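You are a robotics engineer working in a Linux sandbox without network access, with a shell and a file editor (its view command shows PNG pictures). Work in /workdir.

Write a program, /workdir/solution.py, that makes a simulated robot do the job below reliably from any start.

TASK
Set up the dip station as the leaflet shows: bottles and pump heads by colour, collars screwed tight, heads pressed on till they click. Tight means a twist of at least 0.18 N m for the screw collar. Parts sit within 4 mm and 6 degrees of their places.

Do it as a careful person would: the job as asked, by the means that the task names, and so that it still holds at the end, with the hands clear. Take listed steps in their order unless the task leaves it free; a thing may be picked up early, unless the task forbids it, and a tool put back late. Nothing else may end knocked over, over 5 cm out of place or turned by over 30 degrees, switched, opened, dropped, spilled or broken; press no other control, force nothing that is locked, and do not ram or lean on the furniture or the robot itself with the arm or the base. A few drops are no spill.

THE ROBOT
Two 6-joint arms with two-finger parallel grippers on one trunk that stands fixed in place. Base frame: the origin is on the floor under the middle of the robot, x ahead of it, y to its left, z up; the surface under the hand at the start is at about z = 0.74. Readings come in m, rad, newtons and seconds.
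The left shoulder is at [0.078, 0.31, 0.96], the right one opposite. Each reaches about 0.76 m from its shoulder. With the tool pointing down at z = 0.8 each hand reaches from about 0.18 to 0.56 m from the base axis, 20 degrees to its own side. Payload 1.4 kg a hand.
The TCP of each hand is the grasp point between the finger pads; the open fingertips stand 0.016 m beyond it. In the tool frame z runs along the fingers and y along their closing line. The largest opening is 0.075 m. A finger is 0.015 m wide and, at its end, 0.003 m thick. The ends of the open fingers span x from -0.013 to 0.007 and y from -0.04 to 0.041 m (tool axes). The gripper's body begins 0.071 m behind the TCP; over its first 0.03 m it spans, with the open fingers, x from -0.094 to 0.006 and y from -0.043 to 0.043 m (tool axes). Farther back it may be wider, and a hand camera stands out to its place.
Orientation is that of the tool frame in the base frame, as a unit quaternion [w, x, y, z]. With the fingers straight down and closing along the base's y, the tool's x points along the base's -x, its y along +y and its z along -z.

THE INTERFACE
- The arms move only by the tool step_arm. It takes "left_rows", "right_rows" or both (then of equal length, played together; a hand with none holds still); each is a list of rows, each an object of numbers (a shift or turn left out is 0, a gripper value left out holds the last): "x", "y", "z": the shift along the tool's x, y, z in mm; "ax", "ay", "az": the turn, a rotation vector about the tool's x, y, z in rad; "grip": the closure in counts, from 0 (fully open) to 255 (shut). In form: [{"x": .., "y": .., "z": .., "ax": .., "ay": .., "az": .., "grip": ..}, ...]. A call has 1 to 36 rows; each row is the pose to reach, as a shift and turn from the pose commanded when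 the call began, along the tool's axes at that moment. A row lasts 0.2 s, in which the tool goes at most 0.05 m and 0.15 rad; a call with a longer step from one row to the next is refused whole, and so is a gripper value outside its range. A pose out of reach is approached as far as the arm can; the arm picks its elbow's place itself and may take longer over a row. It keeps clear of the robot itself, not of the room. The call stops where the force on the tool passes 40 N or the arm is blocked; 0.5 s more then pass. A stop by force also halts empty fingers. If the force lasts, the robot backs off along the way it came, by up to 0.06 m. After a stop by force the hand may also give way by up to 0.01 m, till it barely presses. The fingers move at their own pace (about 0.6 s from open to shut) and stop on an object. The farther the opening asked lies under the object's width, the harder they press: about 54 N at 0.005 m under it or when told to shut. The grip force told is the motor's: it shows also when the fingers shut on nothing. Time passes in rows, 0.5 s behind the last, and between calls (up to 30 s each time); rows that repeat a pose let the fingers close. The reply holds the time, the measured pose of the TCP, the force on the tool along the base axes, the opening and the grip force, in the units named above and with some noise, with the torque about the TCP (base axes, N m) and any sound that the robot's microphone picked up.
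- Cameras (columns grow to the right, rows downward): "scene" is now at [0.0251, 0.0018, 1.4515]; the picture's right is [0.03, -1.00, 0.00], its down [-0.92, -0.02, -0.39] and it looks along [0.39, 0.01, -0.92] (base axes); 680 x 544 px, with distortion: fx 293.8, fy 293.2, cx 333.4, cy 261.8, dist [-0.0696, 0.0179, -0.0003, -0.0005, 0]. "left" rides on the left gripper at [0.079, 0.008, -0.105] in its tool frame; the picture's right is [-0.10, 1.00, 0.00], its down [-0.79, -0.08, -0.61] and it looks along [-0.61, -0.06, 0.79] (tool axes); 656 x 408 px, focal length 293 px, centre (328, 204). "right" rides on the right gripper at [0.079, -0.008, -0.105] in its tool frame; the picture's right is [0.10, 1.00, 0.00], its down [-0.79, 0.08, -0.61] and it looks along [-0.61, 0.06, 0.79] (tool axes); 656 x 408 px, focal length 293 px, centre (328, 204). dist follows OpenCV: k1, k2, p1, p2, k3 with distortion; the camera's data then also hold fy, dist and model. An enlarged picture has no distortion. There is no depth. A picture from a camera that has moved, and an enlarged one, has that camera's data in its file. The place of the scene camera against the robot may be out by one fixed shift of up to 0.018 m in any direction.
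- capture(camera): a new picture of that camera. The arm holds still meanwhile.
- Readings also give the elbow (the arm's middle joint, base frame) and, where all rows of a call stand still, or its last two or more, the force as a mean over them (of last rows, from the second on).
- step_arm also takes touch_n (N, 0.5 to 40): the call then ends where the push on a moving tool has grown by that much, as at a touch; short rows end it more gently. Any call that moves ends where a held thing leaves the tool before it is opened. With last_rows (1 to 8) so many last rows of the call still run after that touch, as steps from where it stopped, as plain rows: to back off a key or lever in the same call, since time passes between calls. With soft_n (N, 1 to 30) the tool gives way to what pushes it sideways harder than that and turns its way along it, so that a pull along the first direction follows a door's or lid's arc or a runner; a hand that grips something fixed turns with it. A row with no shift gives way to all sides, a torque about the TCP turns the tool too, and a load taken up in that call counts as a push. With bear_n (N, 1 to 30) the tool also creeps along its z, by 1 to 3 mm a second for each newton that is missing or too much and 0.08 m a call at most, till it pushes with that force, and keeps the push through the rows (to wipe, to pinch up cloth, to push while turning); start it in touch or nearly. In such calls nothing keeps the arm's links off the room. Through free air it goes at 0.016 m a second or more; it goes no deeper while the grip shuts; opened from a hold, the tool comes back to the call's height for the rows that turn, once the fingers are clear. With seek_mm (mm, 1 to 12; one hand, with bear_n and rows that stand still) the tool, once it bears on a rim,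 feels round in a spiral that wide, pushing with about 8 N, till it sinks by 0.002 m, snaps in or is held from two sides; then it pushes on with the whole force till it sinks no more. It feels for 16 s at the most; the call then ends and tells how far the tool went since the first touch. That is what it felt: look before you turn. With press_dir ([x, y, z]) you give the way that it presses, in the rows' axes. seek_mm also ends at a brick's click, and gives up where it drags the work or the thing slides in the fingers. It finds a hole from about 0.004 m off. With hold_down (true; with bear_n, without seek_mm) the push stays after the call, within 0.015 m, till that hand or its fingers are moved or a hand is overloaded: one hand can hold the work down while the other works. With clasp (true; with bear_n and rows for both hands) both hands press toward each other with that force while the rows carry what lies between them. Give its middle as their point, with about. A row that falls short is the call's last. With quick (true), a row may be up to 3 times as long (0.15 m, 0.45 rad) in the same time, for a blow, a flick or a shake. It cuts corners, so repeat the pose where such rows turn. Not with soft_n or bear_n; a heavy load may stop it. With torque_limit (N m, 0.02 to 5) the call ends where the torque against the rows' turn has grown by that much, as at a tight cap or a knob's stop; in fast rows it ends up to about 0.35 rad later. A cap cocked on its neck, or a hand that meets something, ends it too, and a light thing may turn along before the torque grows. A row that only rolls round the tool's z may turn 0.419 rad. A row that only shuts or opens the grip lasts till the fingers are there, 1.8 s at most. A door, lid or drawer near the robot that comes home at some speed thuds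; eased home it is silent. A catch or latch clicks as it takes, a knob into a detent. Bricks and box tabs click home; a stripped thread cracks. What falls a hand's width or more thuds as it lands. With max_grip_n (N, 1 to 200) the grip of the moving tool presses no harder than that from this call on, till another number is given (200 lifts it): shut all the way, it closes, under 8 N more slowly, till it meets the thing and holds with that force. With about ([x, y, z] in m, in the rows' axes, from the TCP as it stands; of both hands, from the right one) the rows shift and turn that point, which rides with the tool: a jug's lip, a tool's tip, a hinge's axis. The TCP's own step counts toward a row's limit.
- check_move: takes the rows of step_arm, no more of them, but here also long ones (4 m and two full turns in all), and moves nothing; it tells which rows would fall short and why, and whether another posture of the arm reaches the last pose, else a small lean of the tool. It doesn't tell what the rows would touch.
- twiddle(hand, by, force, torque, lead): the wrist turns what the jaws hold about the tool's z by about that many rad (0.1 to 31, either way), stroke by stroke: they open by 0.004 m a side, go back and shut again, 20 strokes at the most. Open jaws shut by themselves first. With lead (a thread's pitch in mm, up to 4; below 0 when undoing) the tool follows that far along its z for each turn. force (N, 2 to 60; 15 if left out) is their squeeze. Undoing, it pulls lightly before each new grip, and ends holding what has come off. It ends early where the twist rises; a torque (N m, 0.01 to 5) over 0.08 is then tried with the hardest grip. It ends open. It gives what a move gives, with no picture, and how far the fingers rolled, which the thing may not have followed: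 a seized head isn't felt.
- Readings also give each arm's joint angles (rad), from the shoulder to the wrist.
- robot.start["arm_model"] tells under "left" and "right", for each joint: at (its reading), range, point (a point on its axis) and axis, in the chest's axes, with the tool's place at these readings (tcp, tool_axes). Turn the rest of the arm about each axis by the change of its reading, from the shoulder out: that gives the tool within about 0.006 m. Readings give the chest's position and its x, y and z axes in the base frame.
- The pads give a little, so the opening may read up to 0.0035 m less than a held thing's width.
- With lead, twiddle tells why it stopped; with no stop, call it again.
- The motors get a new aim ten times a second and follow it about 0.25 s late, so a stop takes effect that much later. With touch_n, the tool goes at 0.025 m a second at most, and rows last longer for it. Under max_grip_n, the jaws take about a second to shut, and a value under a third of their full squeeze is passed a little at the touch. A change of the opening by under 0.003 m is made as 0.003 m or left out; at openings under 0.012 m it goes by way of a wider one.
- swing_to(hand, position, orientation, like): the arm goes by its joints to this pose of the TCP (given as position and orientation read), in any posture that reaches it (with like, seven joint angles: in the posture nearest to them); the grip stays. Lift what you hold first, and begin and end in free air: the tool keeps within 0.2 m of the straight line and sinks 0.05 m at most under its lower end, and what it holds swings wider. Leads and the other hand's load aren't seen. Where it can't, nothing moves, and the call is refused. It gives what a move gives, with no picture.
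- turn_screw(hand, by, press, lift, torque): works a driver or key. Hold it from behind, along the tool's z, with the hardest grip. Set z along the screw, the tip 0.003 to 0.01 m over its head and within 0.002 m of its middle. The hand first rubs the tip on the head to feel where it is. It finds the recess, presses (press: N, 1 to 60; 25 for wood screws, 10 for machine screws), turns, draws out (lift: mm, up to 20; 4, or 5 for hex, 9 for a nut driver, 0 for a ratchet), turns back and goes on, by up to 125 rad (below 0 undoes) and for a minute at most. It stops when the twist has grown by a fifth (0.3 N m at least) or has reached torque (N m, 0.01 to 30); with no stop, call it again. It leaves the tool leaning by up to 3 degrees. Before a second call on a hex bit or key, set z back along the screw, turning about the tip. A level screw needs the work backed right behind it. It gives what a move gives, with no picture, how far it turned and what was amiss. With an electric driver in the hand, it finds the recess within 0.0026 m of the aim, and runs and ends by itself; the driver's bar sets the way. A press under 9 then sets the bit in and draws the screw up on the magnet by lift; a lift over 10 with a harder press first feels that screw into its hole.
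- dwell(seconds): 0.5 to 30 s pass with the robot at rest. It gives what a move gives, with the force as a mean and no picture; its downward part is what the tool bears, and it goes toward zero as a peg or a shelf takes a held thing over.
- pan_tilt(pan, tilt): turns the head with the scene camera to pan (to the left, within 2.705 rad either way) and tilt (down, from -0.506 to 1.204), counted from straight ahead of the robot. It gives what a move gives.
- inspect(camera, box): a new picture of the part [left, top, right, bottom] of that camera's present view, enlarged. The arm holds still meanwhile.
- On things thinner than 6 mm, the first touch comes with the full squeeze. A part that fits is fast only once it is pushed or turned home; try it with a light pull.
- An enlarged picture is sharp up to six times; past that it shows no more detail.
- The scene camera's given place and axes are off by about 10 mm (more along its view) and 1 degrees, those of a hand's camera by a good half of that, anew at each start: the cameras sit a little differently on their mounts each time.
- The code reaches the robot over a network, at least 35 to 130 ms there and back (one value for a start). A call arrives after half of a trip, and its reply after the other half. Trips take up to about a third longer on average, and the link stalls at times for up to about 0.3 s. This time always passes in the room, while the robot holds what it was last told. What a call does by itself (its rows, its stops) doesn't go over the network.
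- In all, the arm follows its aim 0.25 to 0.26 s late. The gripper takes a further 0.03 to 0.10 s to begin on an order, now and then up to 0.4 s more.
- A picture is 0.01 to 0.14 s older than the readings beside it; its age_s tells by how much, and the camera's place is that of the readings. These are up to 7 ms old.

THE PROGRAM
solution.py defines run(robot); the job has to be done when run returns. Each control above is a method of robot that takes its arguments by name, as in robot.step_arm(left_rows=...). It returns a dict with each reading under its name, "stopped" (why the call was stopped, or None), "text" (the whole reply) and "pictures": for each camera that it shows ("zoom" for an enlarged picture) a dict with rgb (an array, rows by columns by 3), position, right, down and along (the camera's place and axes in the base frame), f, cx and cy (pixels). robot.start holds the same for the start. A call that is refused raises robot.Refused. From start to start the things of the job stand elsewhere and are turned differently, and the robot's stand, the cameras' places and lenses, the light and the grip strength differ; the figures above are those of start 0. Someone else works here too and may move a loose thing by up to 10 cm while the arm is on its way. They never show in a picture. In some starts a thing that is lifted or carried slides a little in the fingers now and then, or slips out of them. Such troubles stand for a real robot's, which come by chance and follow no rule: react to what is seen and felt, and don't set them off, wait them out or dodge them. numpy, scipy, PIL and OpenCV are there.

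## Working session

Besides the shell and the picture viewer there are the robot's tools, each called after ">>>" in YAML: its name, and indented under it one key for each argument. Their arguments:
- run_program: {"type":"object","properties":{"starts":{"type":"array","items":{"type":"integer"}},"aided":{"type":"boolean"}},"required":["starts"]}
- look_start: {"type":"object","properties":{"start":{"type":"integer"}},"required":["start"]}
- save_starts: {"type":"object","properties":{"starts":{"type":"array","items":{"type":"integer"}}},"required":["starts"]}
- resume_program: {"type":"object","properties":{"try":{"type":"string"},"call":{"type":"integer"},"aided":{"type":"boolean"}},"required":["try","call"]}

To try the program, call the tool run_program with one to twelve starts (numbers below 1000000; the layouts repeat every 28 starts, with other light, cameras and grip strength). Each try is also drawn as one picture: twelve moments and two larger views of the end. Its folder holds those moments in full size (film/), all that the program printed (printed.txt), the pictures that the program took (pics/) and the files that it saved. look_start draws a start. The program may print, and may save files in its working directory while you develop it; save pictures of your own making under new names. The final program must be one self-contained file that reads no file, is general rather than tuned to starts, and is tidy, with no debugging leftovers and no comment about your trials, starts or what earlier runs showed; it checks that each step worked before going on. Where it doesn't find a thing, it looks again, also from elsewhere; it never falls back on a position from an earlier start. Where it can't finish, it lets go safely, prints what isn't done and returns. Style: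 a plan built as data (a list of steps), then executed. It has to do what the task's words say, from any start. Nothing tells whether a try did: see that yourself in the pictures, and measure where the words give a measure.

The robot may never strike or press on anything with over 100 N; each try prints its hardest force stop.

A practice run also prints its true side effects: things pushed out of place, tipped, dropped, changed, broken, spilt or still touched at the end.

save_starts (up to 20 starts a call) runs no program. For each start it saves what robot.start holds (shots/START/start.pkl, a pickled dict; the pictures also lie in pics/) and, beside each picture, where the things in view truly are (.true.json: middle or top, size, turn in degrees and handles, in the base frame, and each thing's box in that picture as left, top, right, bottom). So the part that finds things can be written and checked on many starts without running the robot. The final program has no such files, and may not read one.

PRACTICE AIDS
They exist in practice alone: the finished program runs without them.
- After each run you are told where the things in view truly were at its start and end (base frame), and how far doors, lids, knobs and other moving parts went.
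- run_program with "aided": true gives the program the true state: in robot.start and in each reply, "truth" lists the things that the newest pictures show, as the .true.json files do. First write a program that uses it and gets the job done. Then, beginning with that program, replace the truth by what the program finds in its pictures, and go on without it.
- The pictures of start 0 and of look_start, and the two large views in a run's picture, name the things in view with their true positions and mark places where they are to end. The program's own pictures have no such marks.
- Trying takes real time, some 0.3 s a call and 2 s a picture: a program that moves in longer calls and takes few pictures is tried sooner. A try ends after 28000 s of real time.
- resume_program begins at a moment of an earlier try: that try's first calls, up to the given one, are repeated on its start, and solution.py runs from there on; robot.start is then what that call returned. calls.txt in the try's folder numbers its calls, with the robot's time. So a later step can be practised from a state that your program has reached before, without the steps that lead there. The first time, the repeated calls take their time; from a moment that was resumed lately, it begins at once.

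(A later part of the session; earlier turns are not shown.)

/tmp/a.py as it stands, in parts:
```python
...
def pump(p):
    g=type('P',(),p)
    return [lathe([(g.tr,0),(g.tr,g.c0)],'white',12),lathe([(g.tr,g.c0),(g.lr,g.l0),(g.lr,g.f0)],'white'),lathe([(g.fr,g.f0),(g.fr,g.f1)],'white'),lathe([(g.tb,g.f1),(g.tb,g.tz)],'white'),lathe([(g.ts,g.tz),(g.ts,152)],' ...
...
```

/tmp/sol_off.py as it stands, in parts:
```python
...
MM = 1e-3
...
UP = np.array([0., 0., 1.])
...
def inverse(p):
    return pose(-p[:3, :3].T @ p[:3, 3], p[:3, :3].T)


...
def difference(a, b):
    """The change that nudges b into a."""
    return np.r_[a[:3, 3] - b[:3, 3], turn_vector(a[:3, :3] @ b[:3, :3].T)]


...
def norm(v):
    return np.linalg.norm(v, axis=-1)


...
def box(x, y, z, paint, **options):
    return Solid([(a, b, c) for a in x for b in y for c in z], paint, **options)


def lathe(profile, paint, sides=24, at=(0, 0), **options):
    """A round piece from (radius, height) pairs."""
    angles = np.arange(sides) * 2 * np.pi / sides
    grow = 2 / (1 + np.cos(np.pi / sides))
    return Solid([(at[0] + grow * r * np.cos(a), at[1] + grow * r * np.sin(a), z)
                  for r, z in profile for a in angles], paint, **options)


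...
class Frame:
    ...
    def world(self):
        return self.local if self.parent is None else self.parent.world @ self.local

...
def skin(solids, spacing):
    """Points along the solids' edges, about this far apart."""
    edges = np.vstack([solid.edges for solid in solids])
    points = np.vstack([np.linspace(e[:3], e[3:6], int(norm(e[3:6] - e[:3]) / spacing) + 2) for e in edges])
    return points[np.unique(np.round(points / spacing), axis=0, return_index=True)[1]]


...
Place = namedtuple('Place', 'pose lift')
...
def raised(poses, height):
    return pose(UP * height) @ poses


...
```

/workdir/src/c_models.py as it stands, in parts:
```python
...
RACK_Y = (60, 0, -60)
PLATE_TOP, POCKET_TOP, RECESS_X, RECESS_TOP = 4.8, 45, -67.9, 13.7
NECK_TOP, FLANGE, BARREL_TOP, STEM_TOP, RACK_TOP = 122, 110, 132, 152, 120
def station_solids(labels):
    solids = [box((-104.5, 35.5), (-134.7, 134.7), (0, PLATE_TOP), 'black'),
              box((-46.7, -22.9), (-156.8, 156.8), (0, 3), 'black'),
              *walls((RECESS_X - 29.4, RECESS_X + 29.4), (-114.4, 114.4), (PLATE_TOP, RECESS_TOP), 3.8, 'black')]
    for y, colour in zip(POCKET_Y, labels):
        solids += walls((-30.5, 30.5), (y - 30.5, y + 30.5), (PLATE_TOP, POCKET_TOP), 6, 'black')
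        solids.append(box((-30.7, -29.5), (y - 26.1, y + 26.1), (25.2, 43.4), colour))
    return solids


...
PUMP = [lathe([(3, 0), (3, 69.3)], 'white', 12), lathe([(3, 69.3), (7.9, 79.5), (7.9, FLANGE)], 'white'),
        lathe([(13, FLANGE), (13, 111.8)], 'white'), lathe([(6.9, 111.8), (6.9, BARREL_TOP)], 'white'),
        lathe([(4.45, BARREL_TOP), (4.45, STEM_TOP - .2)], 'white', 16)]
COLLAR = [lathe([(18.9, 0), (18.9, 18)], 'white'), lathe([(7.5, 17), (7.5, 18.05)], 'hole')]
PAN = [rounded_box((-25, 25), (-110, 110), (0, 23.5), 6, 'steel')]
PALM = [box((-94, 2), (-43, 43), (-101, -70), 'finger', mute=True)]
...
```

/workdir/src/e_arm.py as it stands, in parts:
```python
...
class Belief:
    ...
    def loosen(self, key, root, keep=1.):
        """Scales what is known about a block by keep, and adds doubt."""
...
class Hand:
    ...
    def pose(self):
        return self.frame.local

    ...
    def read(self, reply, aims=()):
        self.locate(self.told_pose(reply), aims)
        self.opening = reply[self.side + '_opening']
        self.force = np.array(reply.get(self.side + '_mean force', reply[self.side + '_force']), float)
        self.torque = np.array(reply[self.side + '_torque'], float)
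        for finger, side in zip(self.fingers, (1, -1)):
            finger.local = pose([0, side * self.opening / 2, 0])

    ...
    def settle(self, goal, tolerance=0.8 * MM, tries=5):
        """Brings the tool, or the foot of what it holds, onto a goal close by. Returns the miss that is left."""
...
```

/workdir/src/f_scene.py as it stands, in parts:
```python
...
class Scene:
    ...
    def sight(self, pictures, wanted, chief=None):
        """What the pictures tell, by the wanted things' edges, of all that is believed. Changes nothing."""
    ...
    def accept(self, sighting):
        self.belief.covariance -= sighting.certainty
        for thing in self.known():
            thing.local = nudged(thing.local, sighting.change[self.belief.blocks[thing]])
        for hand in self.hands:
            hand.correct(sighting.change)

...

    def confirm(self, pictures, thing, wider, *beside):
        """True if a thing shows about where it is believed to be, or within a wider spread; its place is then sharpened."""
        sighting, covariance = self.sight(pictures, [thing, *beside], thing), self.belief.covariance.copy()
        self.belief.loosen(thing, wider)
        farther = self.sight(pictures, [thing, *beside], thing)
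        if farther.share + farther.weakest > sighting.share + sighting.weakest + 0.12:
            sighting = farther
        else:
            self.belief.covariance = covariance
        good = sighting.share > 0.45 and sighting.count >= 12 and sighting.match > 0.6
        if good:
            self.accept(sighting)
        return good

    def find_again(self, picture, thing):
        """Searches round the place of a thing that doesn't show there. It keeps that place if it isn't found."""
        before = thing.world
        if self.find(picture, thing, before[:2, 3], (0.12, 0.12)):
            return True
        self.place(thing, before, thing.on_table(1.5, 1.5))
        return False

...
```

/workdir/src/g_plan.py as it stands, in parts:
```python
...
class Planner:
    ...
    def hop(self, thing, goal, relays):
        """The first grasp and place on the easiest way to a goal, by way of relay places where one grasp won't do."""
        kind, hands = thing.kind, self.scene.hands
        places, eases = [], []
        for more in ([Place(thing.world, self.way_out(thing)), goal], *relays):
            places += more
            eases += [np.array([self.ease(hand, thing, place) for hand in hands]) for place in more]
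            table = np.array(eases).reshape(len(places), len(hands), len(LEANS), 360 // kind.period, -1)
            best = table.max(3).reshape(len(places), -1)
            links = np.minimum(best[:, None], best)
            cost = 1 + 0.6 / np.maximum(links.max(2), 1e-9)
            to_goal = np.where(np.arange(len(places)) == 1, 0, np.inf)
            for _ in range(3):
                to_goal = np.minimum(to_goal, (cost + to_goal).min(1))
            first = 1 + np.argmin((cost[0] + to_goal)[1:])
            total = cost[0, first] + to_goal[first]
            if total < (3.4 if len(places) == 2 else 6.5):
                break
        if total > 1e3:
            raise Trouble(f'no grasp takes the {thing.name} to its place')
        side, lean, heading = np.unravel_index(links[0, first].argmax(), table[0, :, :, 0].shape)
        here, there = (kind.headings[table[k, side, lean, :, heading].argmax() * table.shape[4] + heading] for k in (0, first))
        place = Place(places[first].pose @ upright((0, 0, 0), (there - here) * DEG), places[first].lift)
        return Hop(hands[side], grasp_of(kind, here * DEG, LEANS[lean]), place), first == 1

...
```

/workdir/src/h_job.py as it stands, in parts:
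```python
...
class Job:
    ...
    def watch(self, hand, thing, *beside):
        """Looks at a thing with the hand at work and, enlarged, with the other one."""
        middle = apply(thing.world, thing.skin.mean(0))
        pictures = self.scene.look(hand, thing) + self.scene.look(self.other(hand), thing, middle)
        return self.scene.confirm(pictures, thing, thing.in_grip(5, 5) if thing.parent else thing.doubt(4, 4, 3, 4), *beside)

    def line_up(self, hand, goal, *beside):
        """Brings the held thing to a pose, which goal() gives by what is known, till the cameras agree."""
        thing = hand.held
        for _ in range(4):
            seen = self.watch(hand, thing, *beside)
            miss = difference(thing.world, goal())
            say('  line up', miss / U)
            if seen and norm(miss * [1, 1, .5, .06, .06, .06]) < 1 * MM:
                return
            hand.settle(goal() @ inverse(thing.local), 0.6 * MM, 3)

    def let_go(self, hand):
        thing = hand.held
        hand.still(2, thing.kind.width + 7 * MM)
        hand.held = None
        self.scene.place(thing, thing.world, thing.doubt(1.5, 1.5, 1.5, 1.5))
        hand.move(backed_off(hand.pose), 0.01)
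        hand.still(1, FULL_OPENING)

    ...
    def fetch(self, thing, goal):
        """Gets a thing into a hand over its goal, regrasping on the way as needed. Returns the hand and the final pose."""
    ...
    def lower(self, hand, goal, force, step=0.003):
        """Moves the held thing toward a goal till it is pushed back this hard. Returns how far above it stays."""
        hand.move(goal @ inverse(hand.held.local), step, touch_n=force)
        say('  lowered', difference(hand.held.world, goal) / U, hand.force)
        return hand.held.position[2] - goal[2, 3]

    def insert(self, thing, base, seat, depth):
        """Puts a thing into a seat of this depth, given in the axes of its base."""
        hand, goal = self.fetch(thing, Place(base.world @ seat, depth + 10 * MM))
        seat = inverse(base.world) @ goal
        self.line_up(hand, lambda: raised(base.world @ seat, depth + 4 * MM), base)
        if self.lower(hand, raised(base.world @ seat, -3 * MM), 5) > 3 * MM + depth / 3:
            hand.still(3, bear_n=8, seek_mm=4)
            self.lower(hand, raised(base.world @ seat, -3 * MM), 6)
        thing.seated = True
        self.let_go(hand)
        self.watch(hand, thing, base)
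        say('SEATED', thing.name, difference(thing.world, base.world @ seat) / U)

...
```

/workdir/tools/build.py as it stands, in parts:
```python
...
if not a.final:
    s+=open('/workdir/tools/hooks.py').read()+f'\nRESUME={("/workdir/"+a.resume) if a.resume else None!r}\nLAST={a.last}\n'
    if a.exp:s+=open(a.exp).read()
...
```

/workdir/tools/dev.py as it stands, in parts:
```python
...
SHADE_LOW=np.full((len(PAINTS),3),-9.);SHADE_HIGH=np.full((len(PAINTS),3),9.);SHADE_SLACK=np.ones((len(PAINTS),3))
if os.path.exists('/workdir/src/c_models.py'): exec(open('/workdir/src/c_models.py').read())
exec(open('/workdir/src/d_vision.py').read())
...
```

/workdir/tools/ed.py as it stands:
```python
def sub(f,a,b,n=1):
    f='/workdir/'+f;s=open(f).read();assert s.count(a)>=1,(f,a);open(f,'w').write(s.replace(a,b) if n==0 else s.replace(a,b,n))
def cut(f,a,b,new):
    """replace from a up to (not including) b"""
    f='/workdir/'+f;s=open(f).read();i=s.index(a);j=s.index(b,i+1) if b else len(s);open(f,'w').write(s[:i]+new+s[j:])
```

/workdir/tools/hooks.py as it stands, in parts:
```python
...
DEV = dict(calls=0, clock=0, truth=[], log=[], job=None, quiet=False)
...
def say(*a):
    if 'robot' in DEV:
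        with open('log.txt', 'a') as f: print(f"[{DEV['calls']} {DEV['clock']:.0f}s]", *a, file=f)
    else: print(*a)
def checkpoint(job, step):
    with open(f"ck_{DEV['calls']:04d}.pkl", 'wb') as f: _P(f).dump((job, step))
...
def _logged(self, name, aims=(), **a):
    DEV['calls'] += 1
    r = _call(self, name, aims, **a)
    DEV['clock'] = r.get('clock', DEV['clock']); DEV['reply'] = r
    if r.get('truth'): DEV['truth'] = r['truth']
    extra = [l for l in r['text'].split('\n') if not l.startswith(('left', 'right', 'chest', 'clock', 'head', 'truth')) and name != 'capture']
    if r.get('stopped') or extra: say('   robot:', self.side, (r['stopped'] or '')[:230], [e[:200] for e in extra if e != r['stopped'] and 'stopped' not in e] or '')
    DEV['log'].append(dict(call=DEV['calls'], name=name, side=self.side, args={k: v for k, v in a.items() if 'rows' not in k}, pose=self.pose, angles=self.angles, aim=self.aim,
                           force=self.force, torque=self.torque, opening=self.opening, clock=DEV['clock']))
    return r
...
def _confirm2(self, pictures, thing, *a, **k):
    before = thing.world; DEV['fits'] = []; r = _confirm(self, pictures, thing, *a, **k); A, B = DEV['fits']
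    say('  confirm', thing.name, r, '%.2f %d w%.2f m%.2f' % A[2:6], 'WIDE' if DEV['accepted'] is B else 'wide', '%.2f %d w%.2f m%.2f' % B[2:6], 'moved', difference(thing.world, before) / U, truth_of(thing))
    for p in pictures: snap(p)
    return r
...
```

View /workdir/view/c.jpg

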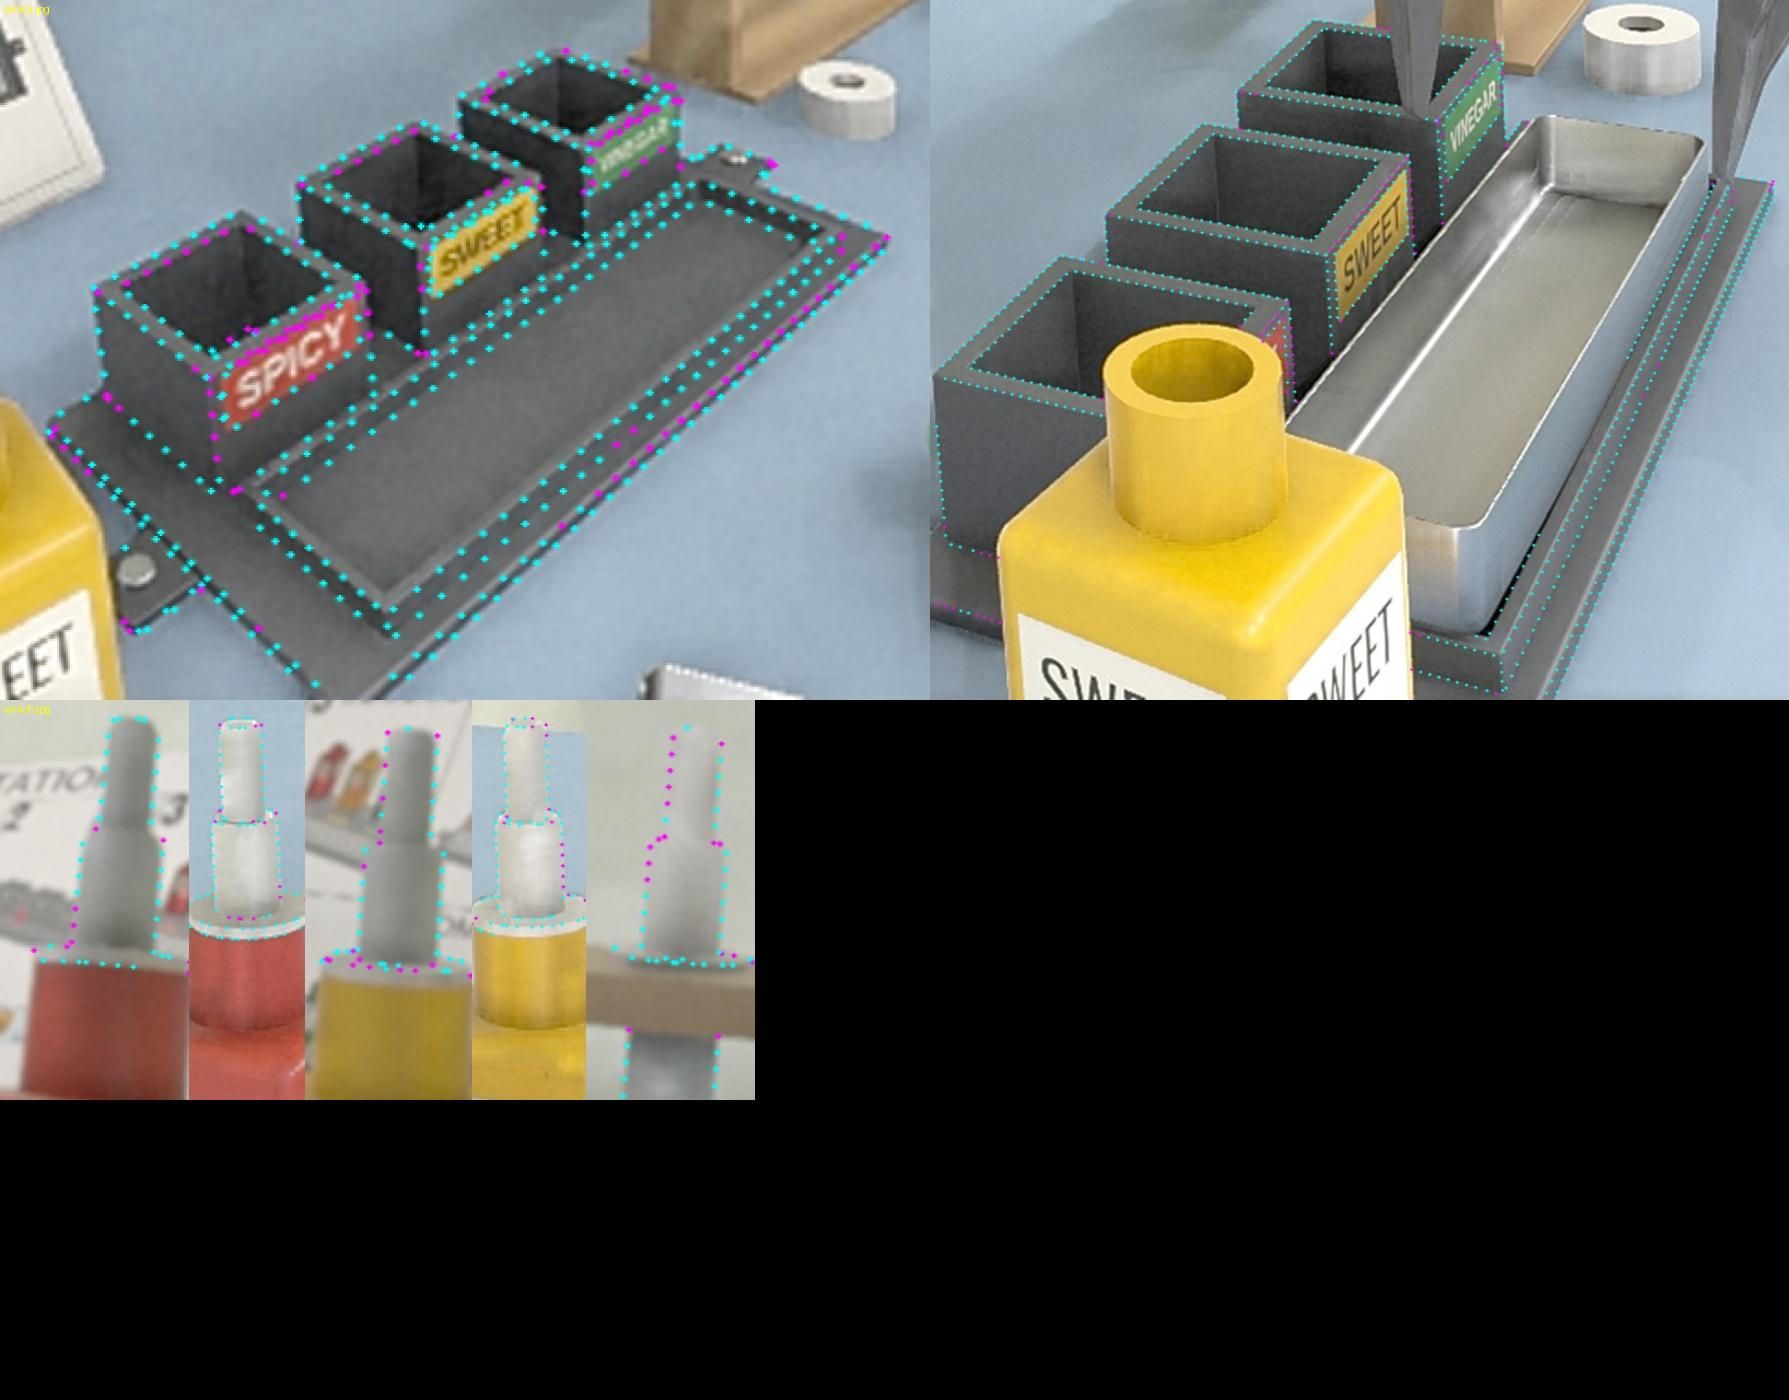

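```bash
cd /workdir && python - <<'E'
exec(open('/workdir/tools/ed.py').read())
f='src/c_models.py'
sub(f,"= 4.8, 45, -67.9, 13.7","= 6, 46.3, -67.7, 14")
sub(f,"box((-104.5, 35.5), (-134.7, 134.7)","box((-104.8, 35.3), (-134.9, 134.9)")
sub(f,"box((-46.7, -22.9), (-156.8, 156.8), (0, 3)","box((-47.3, -22.6), (-157, 157), (0, 3)")
sub(f,"(RECESS_X - 29.4, RECESS_X + 29.4), (-114.4, 114.4), (PLATE_TOP, RECESS_TOP), 3.8","(RECESS_X - 29.5, RECESS_X + 29.5), (-114.4, 114.4), (PLATE_TOP, RECESS_TOP), 4")
sub(f,"(y - 26.1, y + 26.1), (25.2, 43.4)","(y - 26.2, y + 26.2), (26, 44.4)")
sub(f,"(0, 23.5), 6, 'steel')","(0, 24), 6, 'steel', bevels=(5, 0))")
sub(f,"lathe([(6.9, 111.8), (6.9, BARREL_TOP)], 'white')","lathe([(6.9, 111.8), (6.9, BARREL_TOP - 1), (6, BARREL_TOP)], 'white')")
sub(f,"lathe([(4.45, BARREL_TOP), (4.45, STEM_TOP - .2)], 'white', 16)","lathe([(4.45, BARREL_TOP), (4.45, STEM_TOP - 1), (3.6, STEM_TOP)], 'white', 16)")
f='src/f_scene.py'
cut(f,"    def confirm(self","    def find_again",'''    def confirm(self, pictures, thing, wider, *beside):
        """True if a thing shows about where it is believed to be, or within a wider spread; its place is then sharpened.
        What is held is also looked for lower down, as it may have slid."""
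        believed, covariance = thing.local, self.belief.covariance.copy()
        trials = [(0.12, believed, covariance, self.sight(pictures, [thing, *beside], thing))]
        self.belief.covariance = covariance.copy()
        self.belief.loosen(thing, wider)
        for slide in np.arange(0, min(thing.skin[:, 2].max() - thing.kind.height, 0.04) if thing.parent else 0.001, 0.008):
            if slide and max(trial[3].share * trial[3].match for trial in trials) > 0.5:
                break
            thing.local = believed @ pose(-UP * slide)
            trials.append((0, thing.local, self.belief.covariance, self.sight(pictures, [thing, *beside], thing)))
        _, thing.local, self.belief.covariance, sighting = max(trials, key=lambda t: t[0] + t[3].share + t[3].weakest + t[3].match)
        good = sighting.share > 0.45 and sighting.count >= 12 and sighting.match > 0.6
        if good:
            self.accept(sighting)
        else:
            thing.local, self.belief.covariance = believed, covariance
        return good

''')
f='src/h_job.py'
cut(f,"        for _ in range(4):\n            seen","    def let_go",'''        for _ in range(3):
            seen = self.watch(hand, thing, *beside)
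            miss = difference(thing.world, goal())
            say('  line up', miss / U)
            if seen and norm(miss * [1, 1, .25, .04, .04, .06]) < 1.3 * MM:
                return
            hand.settle(goal() @ inverse(thing.local), 0.7 * MM, 3)

''')
sub(f,"depth + 4 * MM), base)","depth + 6 * MM), base)")
sub('src/e_arm.py',"norm(miss * [1, 1, .5, .06, .06, .06])","norm(miss * [1, 1, .35, .04, .04, .06])")
f='tools/hooks.py'
sub(f,"A, B = DEV['fits']\n","A, B, *C = DEV['fits']; B = ([c for c in C if c is DEV['accepted']] + [B])[0]\n")
sub(f,"'WIDE' if DEV['accepted'] is B else 'wide', '%.2f %d w%.2f m%.2f' % B[2:6],","'WIDE %.2f %d w%.2f m%.2f' % B[2:6] if DEV['accepted'] is B else '',")
sub(f,"if r.get('stopped') or extra: say('   robot:', self.side, (r['stopped'] or '')[:230], [e[:200] for e in extra if e != r['stopped'] and 'stopped' not in e] or '')",
 "extra = [e[:200] for e in extra if e != r['stopped'] and 'stopped' not in e and 'times; it has' not in e]\n    if r.get('stopped') or extra: say('   robot:', self.side, (r['stopped'] or '').replace('the force on the tool changed by as much as was asked', 'TOUCH').split('; the commanded pose now')[0][:230], extra or '')")
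E
cat > /tmp/exp.py <<'E'
def experiment(job):
    sc=job.scene;pump=sc.pumps[2];bottle=sc.bottles[job.order[2]];c=sc.collars[1]
    seat=pose(UP*97*MM)
    hand,goal=job.fetch(c,Place(pump.world@seat,65*MM))
    seat=inverse(pump.world)@goal
    job.line_up(hand,lambda:raised(pump.world@seat,61*MM),pump,bottle)
    checkpoint(job,0)
    job.lower(hand,raised(pump.world@seat,25*MM),4)
    job.line_up(hand,lambda:raised(pump.world@seat,25*MM),pump,bottle)
    checkpoint(job,0)
    job.lower(hand,raised(pump.world@seat,-3*MM),4,.002)
    job.watch(hand,c,pump,bottle);say('REL',difference(c.world,bottle.world)/U)
    checkpoint(job,0)
E
python tools/build.py --exp /tmp/exp.py
```

```text
1521 lines
```

>>> run_program:
  starts: [0]
  aided: true

```text
start 0: the program ran to its end; ended at 183 s after 140 calls; force stops 0; side effects: none; picture: runs/013_start0/film.png
truly, at the start (base frame, m): drip pan middle [0.38, 0.172, 0.752], turned -61.0 degrees; red dip bottle middle [0.68, 0.226, 0.801], turned -93.0 degrees; pump middle [0.628, -0.24, 0.826], turned -90.0 degrees; yellow dip bottle middle [0.525, 0.213, 0.801], turned -97.0 degrees; pump middle [0.628, -0.3, 0.826], turned -90.0 degrees; green dip bottle middle [0.627, 0.407, 0.801], turned -46.0 degrees; pump middle [0.628, -0.36, 0.826], turned -90.0 degrees; screw collar middle [0.56, -0.216, 0.749], turned -94.0 degrees; red pump head middle [0.343, -0.15, 0.752], turned 172.0 degrees; screw collar middle [0.484, -0.251, 0.749], turned -95.0 degrees; yellow pump head middle [0.335, -0.29, 0.752], turned -168.0 degrees; screw collar middle [0.56, -0.371, 0.749], turned -85.0 degrees; green pump head middle [0.42, -0.017, 0.752], turned -151.0 degrees
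truly, at the end (base frame, m): drip pan middle [0.539, 0.0, 0.758], turned -90.0 degrees; red dip bottle middle [0.609, 0.084, 0.807], turned -90.0 degrees; pump middle [0.628, -0.24, 0.826], turned -90.0 degrees; yellow dip bottle middle [0.609, -0.001, 0.807], turned -90.0 degrees; pump middle [0.628, -0.3, 0.826], turned -90.0 degrees; green dip bottle middle [0.545, 0.311, 0.764], turned -41.0 degrees; pump middle [0.628, -0.36, 0.826], turned -90.0 degrees; screw collar middle [0.56, -0.216, 0.749], turned -94.0 degrees; red pump head middle [0.343, -0.15, 0.752], turned 172.0 degrees; screw collar middle [0.484, -0.251, 0.749], turned -95.0 degrees; yellow pump head middle [0.335, -0.29, 0.752], turned -168.0 degrees; screw collar middle [0.56, -0.371, 0.749], turned -85.0 degrees; green pump head middle [0.42, -0.017, 0.752], turned -151.0 degrees; leaflet middle [0.848, 0.251, 0.873], turned -87.0 degrees
EXC Trouble('the left hand was stopped on its way: stopped in row 6 (left hand): the held thing left the tool; the commanded pose is now the measured one')
```

```bash
cd /workdir; ls; wc -l src/*.py tools/*.py; cat src/h_job.py
```

```text
pics
runs
shots
solution.py
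src
start0
tools
view
   82 src/a_math.py
  129 src/b_solid.py
   78 src/c_models.py
  328 src/d_vision.py
  265 src/e_arm.py
  198 src/f_scene.py
  150 src/g_plan.py
  170 src/h_job.py
   31 tools/base.py
    8 tools/build.py
   70 tools/dev.py
    5 tools/ed.py
  104 tools/hooks.py
   34 tools/kin.py
   15 tools/mont.py
   18 tools/offline.py
   38 tools/shape.py
   60 tools/shapes.py
   26 tools/world.py
 1809 total


# ---------------------------------------------------------------- the job

VIEWS = ((0.30, 0.14, 0.29, -12, 20), (0.42, 0.20, 0.25, -35, 38), (0.33, 0.33, 0.28, 8, 18), (0.34, 0.25, 0.24, -45, 0))
MORE_VIEWS = ((0.28, 0.22, 0.22, 0, -5), (0.42, 0.40, 0.25, -35, 10), (0.42, 0.10, 0.24, 30, 25), (0.36, 0.06, 0.25, -10, 10),
              (0.30, 0.42, 0.24, 10, 0), (0.48, 0.30, 0.27, 0, 35))


class Job:
    def __init__(self, robot):
        self.scene = Scene(robot)
        self.planner = Planner(self.scene)
        self.hands = self.scene.hands

    def other(self, hand):
        return self.hands[hand is self.hands[0]]

    def travel(self, hand, goal, opening=None):
        reply = hand.follow(self.planner.route(hand, goal, 0.018 if hand.held else 0.03), opening)
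        if reply['stopped']:
            raise Trouble(f"the {hand.side} hand was stopped on its way: {reply['stopped']}")

    def park(self, hand):
        if norm(hand.pose[:3, 3] - view_pose(hand, PARK)[:3, 3]) > 0.03:
            self.travel(hand, view_pose(hand, PARK), FULL_OPENING)
            self.scene.look(hand)

    def survey(self):
        scene = self.scene
        for hand in self.hands:
            scene.calibrate_camera(hand)
        for views in (VIEWS, MORE_VIEWS):
            for hand in self.hands:
                self.park(self.other(hand))
                for view in views:
                    self.travel(hand, view_pose(hand, view))
                    picture, = scene.look(hand)
                    for thing in scene.things[:-3]:
                        if not thing.found and (thing is scene.station or scene.station.found):
                            scene.find(picture, thing)
                    scene.read_labels(picture)
                    if scene.rack.found and not scene.pumps[0].found:
                        for pump, y in zip(scene.pumps, RACK_Y):
                            scene.place(pump, scene.rack.world @ pose(np.array([0, y, RACK_TOP - FLANGE]) * MM),
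                                        spread((2, 2, .5), (.5, .5, 0)))
            if all(thing.found for thing in scene.things) and scene.labels():
                break
        self.order = scene.labels()
        scene.station.solids = station_solids(self.order)

    def take(self, hand, thing, grasp):
        scene, width = self.scene, thing.kind.width
        self.park(self.other(hand))
        self.travel(hand, backed_off(thing.world @ grasp), FULL_OPENING)
        pictures = scene.look(hand, focus=thing)
        if not scene.confirm(pictures, thing, thing.on_table(6, 6)):
            scene.find_again(pictures[0], thing)
            raise Trouble(f"the {thing.name} isn't where it was")
        hand.move(backed_off(thing.world @ grasp, 24 * MM), 0.01, opening=width + 14 * MM)
        hand.settle(backed_off(thing.world @ grasp, 24 * MM), 1.5 * MM, 2)
        if hand.move(thing.world @ grasp, 0.005, touch_n=8)['stopped']:
            raise Trouble(f'the fingers met something at the {thing.name}')
        if not scene.confirm(scene.look(hand, focus=thing), thing, thing.on_table(2, 2)):
            raise Trouble(f"the {thing.name} isn't between the fingers")
        hand.settle(thing.world @ grasp, 1.2 * MM, 3)
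        hand.still(2, 0.)
        say('  gripped', hand.opening / MM, difference(hand.pose, thing.world @ grasp) / U, hand.force)
        if abs(hand.opening - width) > 5 * MM:
            raise Trouble(f'the fingers missed the {thing.name}')
        lift = self.planner.way_out(thing)
        scene.pick_up(hand, thing)
        hand.move(raised(hand.pose, lift), 0.008)
        scene.look(self.other(hand), focus=thing)
        scene.confirm(scene.look(hand, focus=thing), thing, thing.in_grip(4, 5))

    def watch(self, hand, thing, *beside):
        """Looks at a thing with the hand at work and, enlarged, with the other one."""
        middle = apply(thing.world, thing.skin.mean(0))
        pictures = self.scene.look(hand, thing) + self.scene.look(self.other(hand), thing, middle)
        return self.scene.confirm(pictures, thing, thing.in_grip(5, 5) if thing.parent else thing.doubt(4, 4, 3, 4), *beside)

    def line_up(self, hand, goal, *beside):
        """Brings the held thing to a pose, which goal() gives by what is known, till the cameras agree."""
        thing = hand.held
        for _ in range(3):
            seen = self.watch(hand, thing, *beside)
            miss = difference(thing.world, goal())
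            say('  line up', miss / U)
            if seen and norm(miss * [1, 1, .25, .04, .04, .06]) < 1.3 * MM:
                return
            hand.settle(goal() @ inverse(thing.local), 0.7 * MM, 3)

    def let_go(self, hand):
        thing = hand.held
        hand.still(2, thing.kind.width + 7 * MM)
        hand.held = None
        self.scene.place(thing, thing.world, thing.doubt(1.5, 1.5, 1.5, 1.5))
        hand.move(backed_off(hand.pose), 0.01)
        hand.still(1, FULL_OPENING)

    def relays(self, thing):
        """Places where a thing may be put down to be taken anew, in groups from the handiest on."""
        scene = self.scene
        if thing in scene.pumps:
            return [[Place(raised(bottle.world, (NECK_TOP - FLANGE) * MM), (FLANGE + 8) * MM) for bottle in scene.bottles.values()
                     if all(norm(bottle.position - pump.position) > 0.03 for pump in scene.pumps)]]
        groups = []
        for x in (0.44, 0.36):
            spots = [upright((x, y, TABLE), yaw) for y in np.arange(-0.24, 0.25, 0.06)
                     for yaw in np.arange(0, thing.kind.period, 45) * DEG]
            groups.append([Place(spot, 20 * MM) for spot in spots
                           if gaps(scene.known(thing), apply(spot, thing.skin)).min() > 20 * MM])
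        return groups

    def fetch(self, thing, goal):
        """Gets a thing into a hand over its goal, regrasping on the way as needed. Returns the hand and the final pose."""
        for _ in range(4):
            hop, last = self.planner.hop(thing, goal, self.relays(thing))
            hand = hop.hand
            say('HOP', thing.name, hand.side, 'lean %.0f' % (tilt_of(hop.grasp @ np.diag([1, -1, -1, 1])) / DEG), last, hop.place.pose[:3, 3] / MM)
            self.take(hand, thing, hop.grasp)
            self.travel(hand, raised(hop.place.pose, hop.place.lift) @ inverse(thing.local))
            self.scene.belief.loosen(thing, thing.in_grip(1, 1))
            if last:
                return hand, hop.place.pose
            self.line_up(hand, lambda: raised(hop.place.pose, hop.place.lift))
            self.lower(hand, raised(hop.place.pose, -4 * MM), 3)
            self.let_go(hand)
            self.watch(hand, thing)
        raise Trouble(f"the {thing.name} can't be brought to its place")

    def lower(self, hand, goal, force, step=0.003):
        """Moves the held thing toward a goal till it is pushed back this hard. Returns how far above it stays."""
        hand.move(goal @ inverse(hand.held.local), step, touch_n=force)
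        say('  lowered', difference(hand.held.world, goal) / U, hand.force)
        return hand.held.position[2] - goal[2, 3]

    def insert(self, thing, base, seat, depth):
        """Puts a thing into a seat of this depth, given in the axes of its base."""
        hand, goal = self.fetch(thing, Place(base.world @ seat, depth + 10 * MM))
        seat = inverse(base.world) @ goal
        self.line_up(hand, lambda: raised(base.world @ seat, depth + 6 * MM), base)
        if self.lower(hand, raised(base.world @ seat, -3 * MM), 5) > 3 * MM + depth / 3:
            hand.still(3, bear_n=8, seek_mm=4)
            self.lower(hand, raised(base.world @ seat, -3 * MM), 6)
        thing.seated = True
        self.let_go(hand)
        self.watch(hand, thing, base)
        say('SEATED', thing.name, difference(thing.world, base.world @ seat) / U)

    def put_pan(self):
        self.insert(self.scene.pan, self.scene.station, pose(np.array([RECESS_X, 0, PLATE_TOP]) * MM), (RECESS_TOP - PLATE_TOP) * MM)

    def put_bottle(self, pocket):
        self.insert(self.scene.bottles[self.order[pocket]], self.scene.station,
                    pose(np.array([0, POCKET_Y[pocket], PLATE_TOP]) * MM), (POCKET_TOP - PLATE_TOP) * MM)

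    def put_pump(self, pocket):
        self.insert(self.scene.pumps[pocket], self.scene.bottles[self.order[pocket]], pose(UP * (NECK_TOP - FLANGE) * MM), FLANGE * MM)

    def plan(self):
        return [('survey', self.survey, ()), ('pan', self.put_pan, ()), *(('bottle', self.put_bottle, (k,)) for k in (1, 0, 2)),
                *(('pump', self.put_pump, (k,)) for k in (0, 1, 2))]


def run(robot):
    job = Job(robot)
    for name, action, arguments in job.plan():
        action(*arguments)
```

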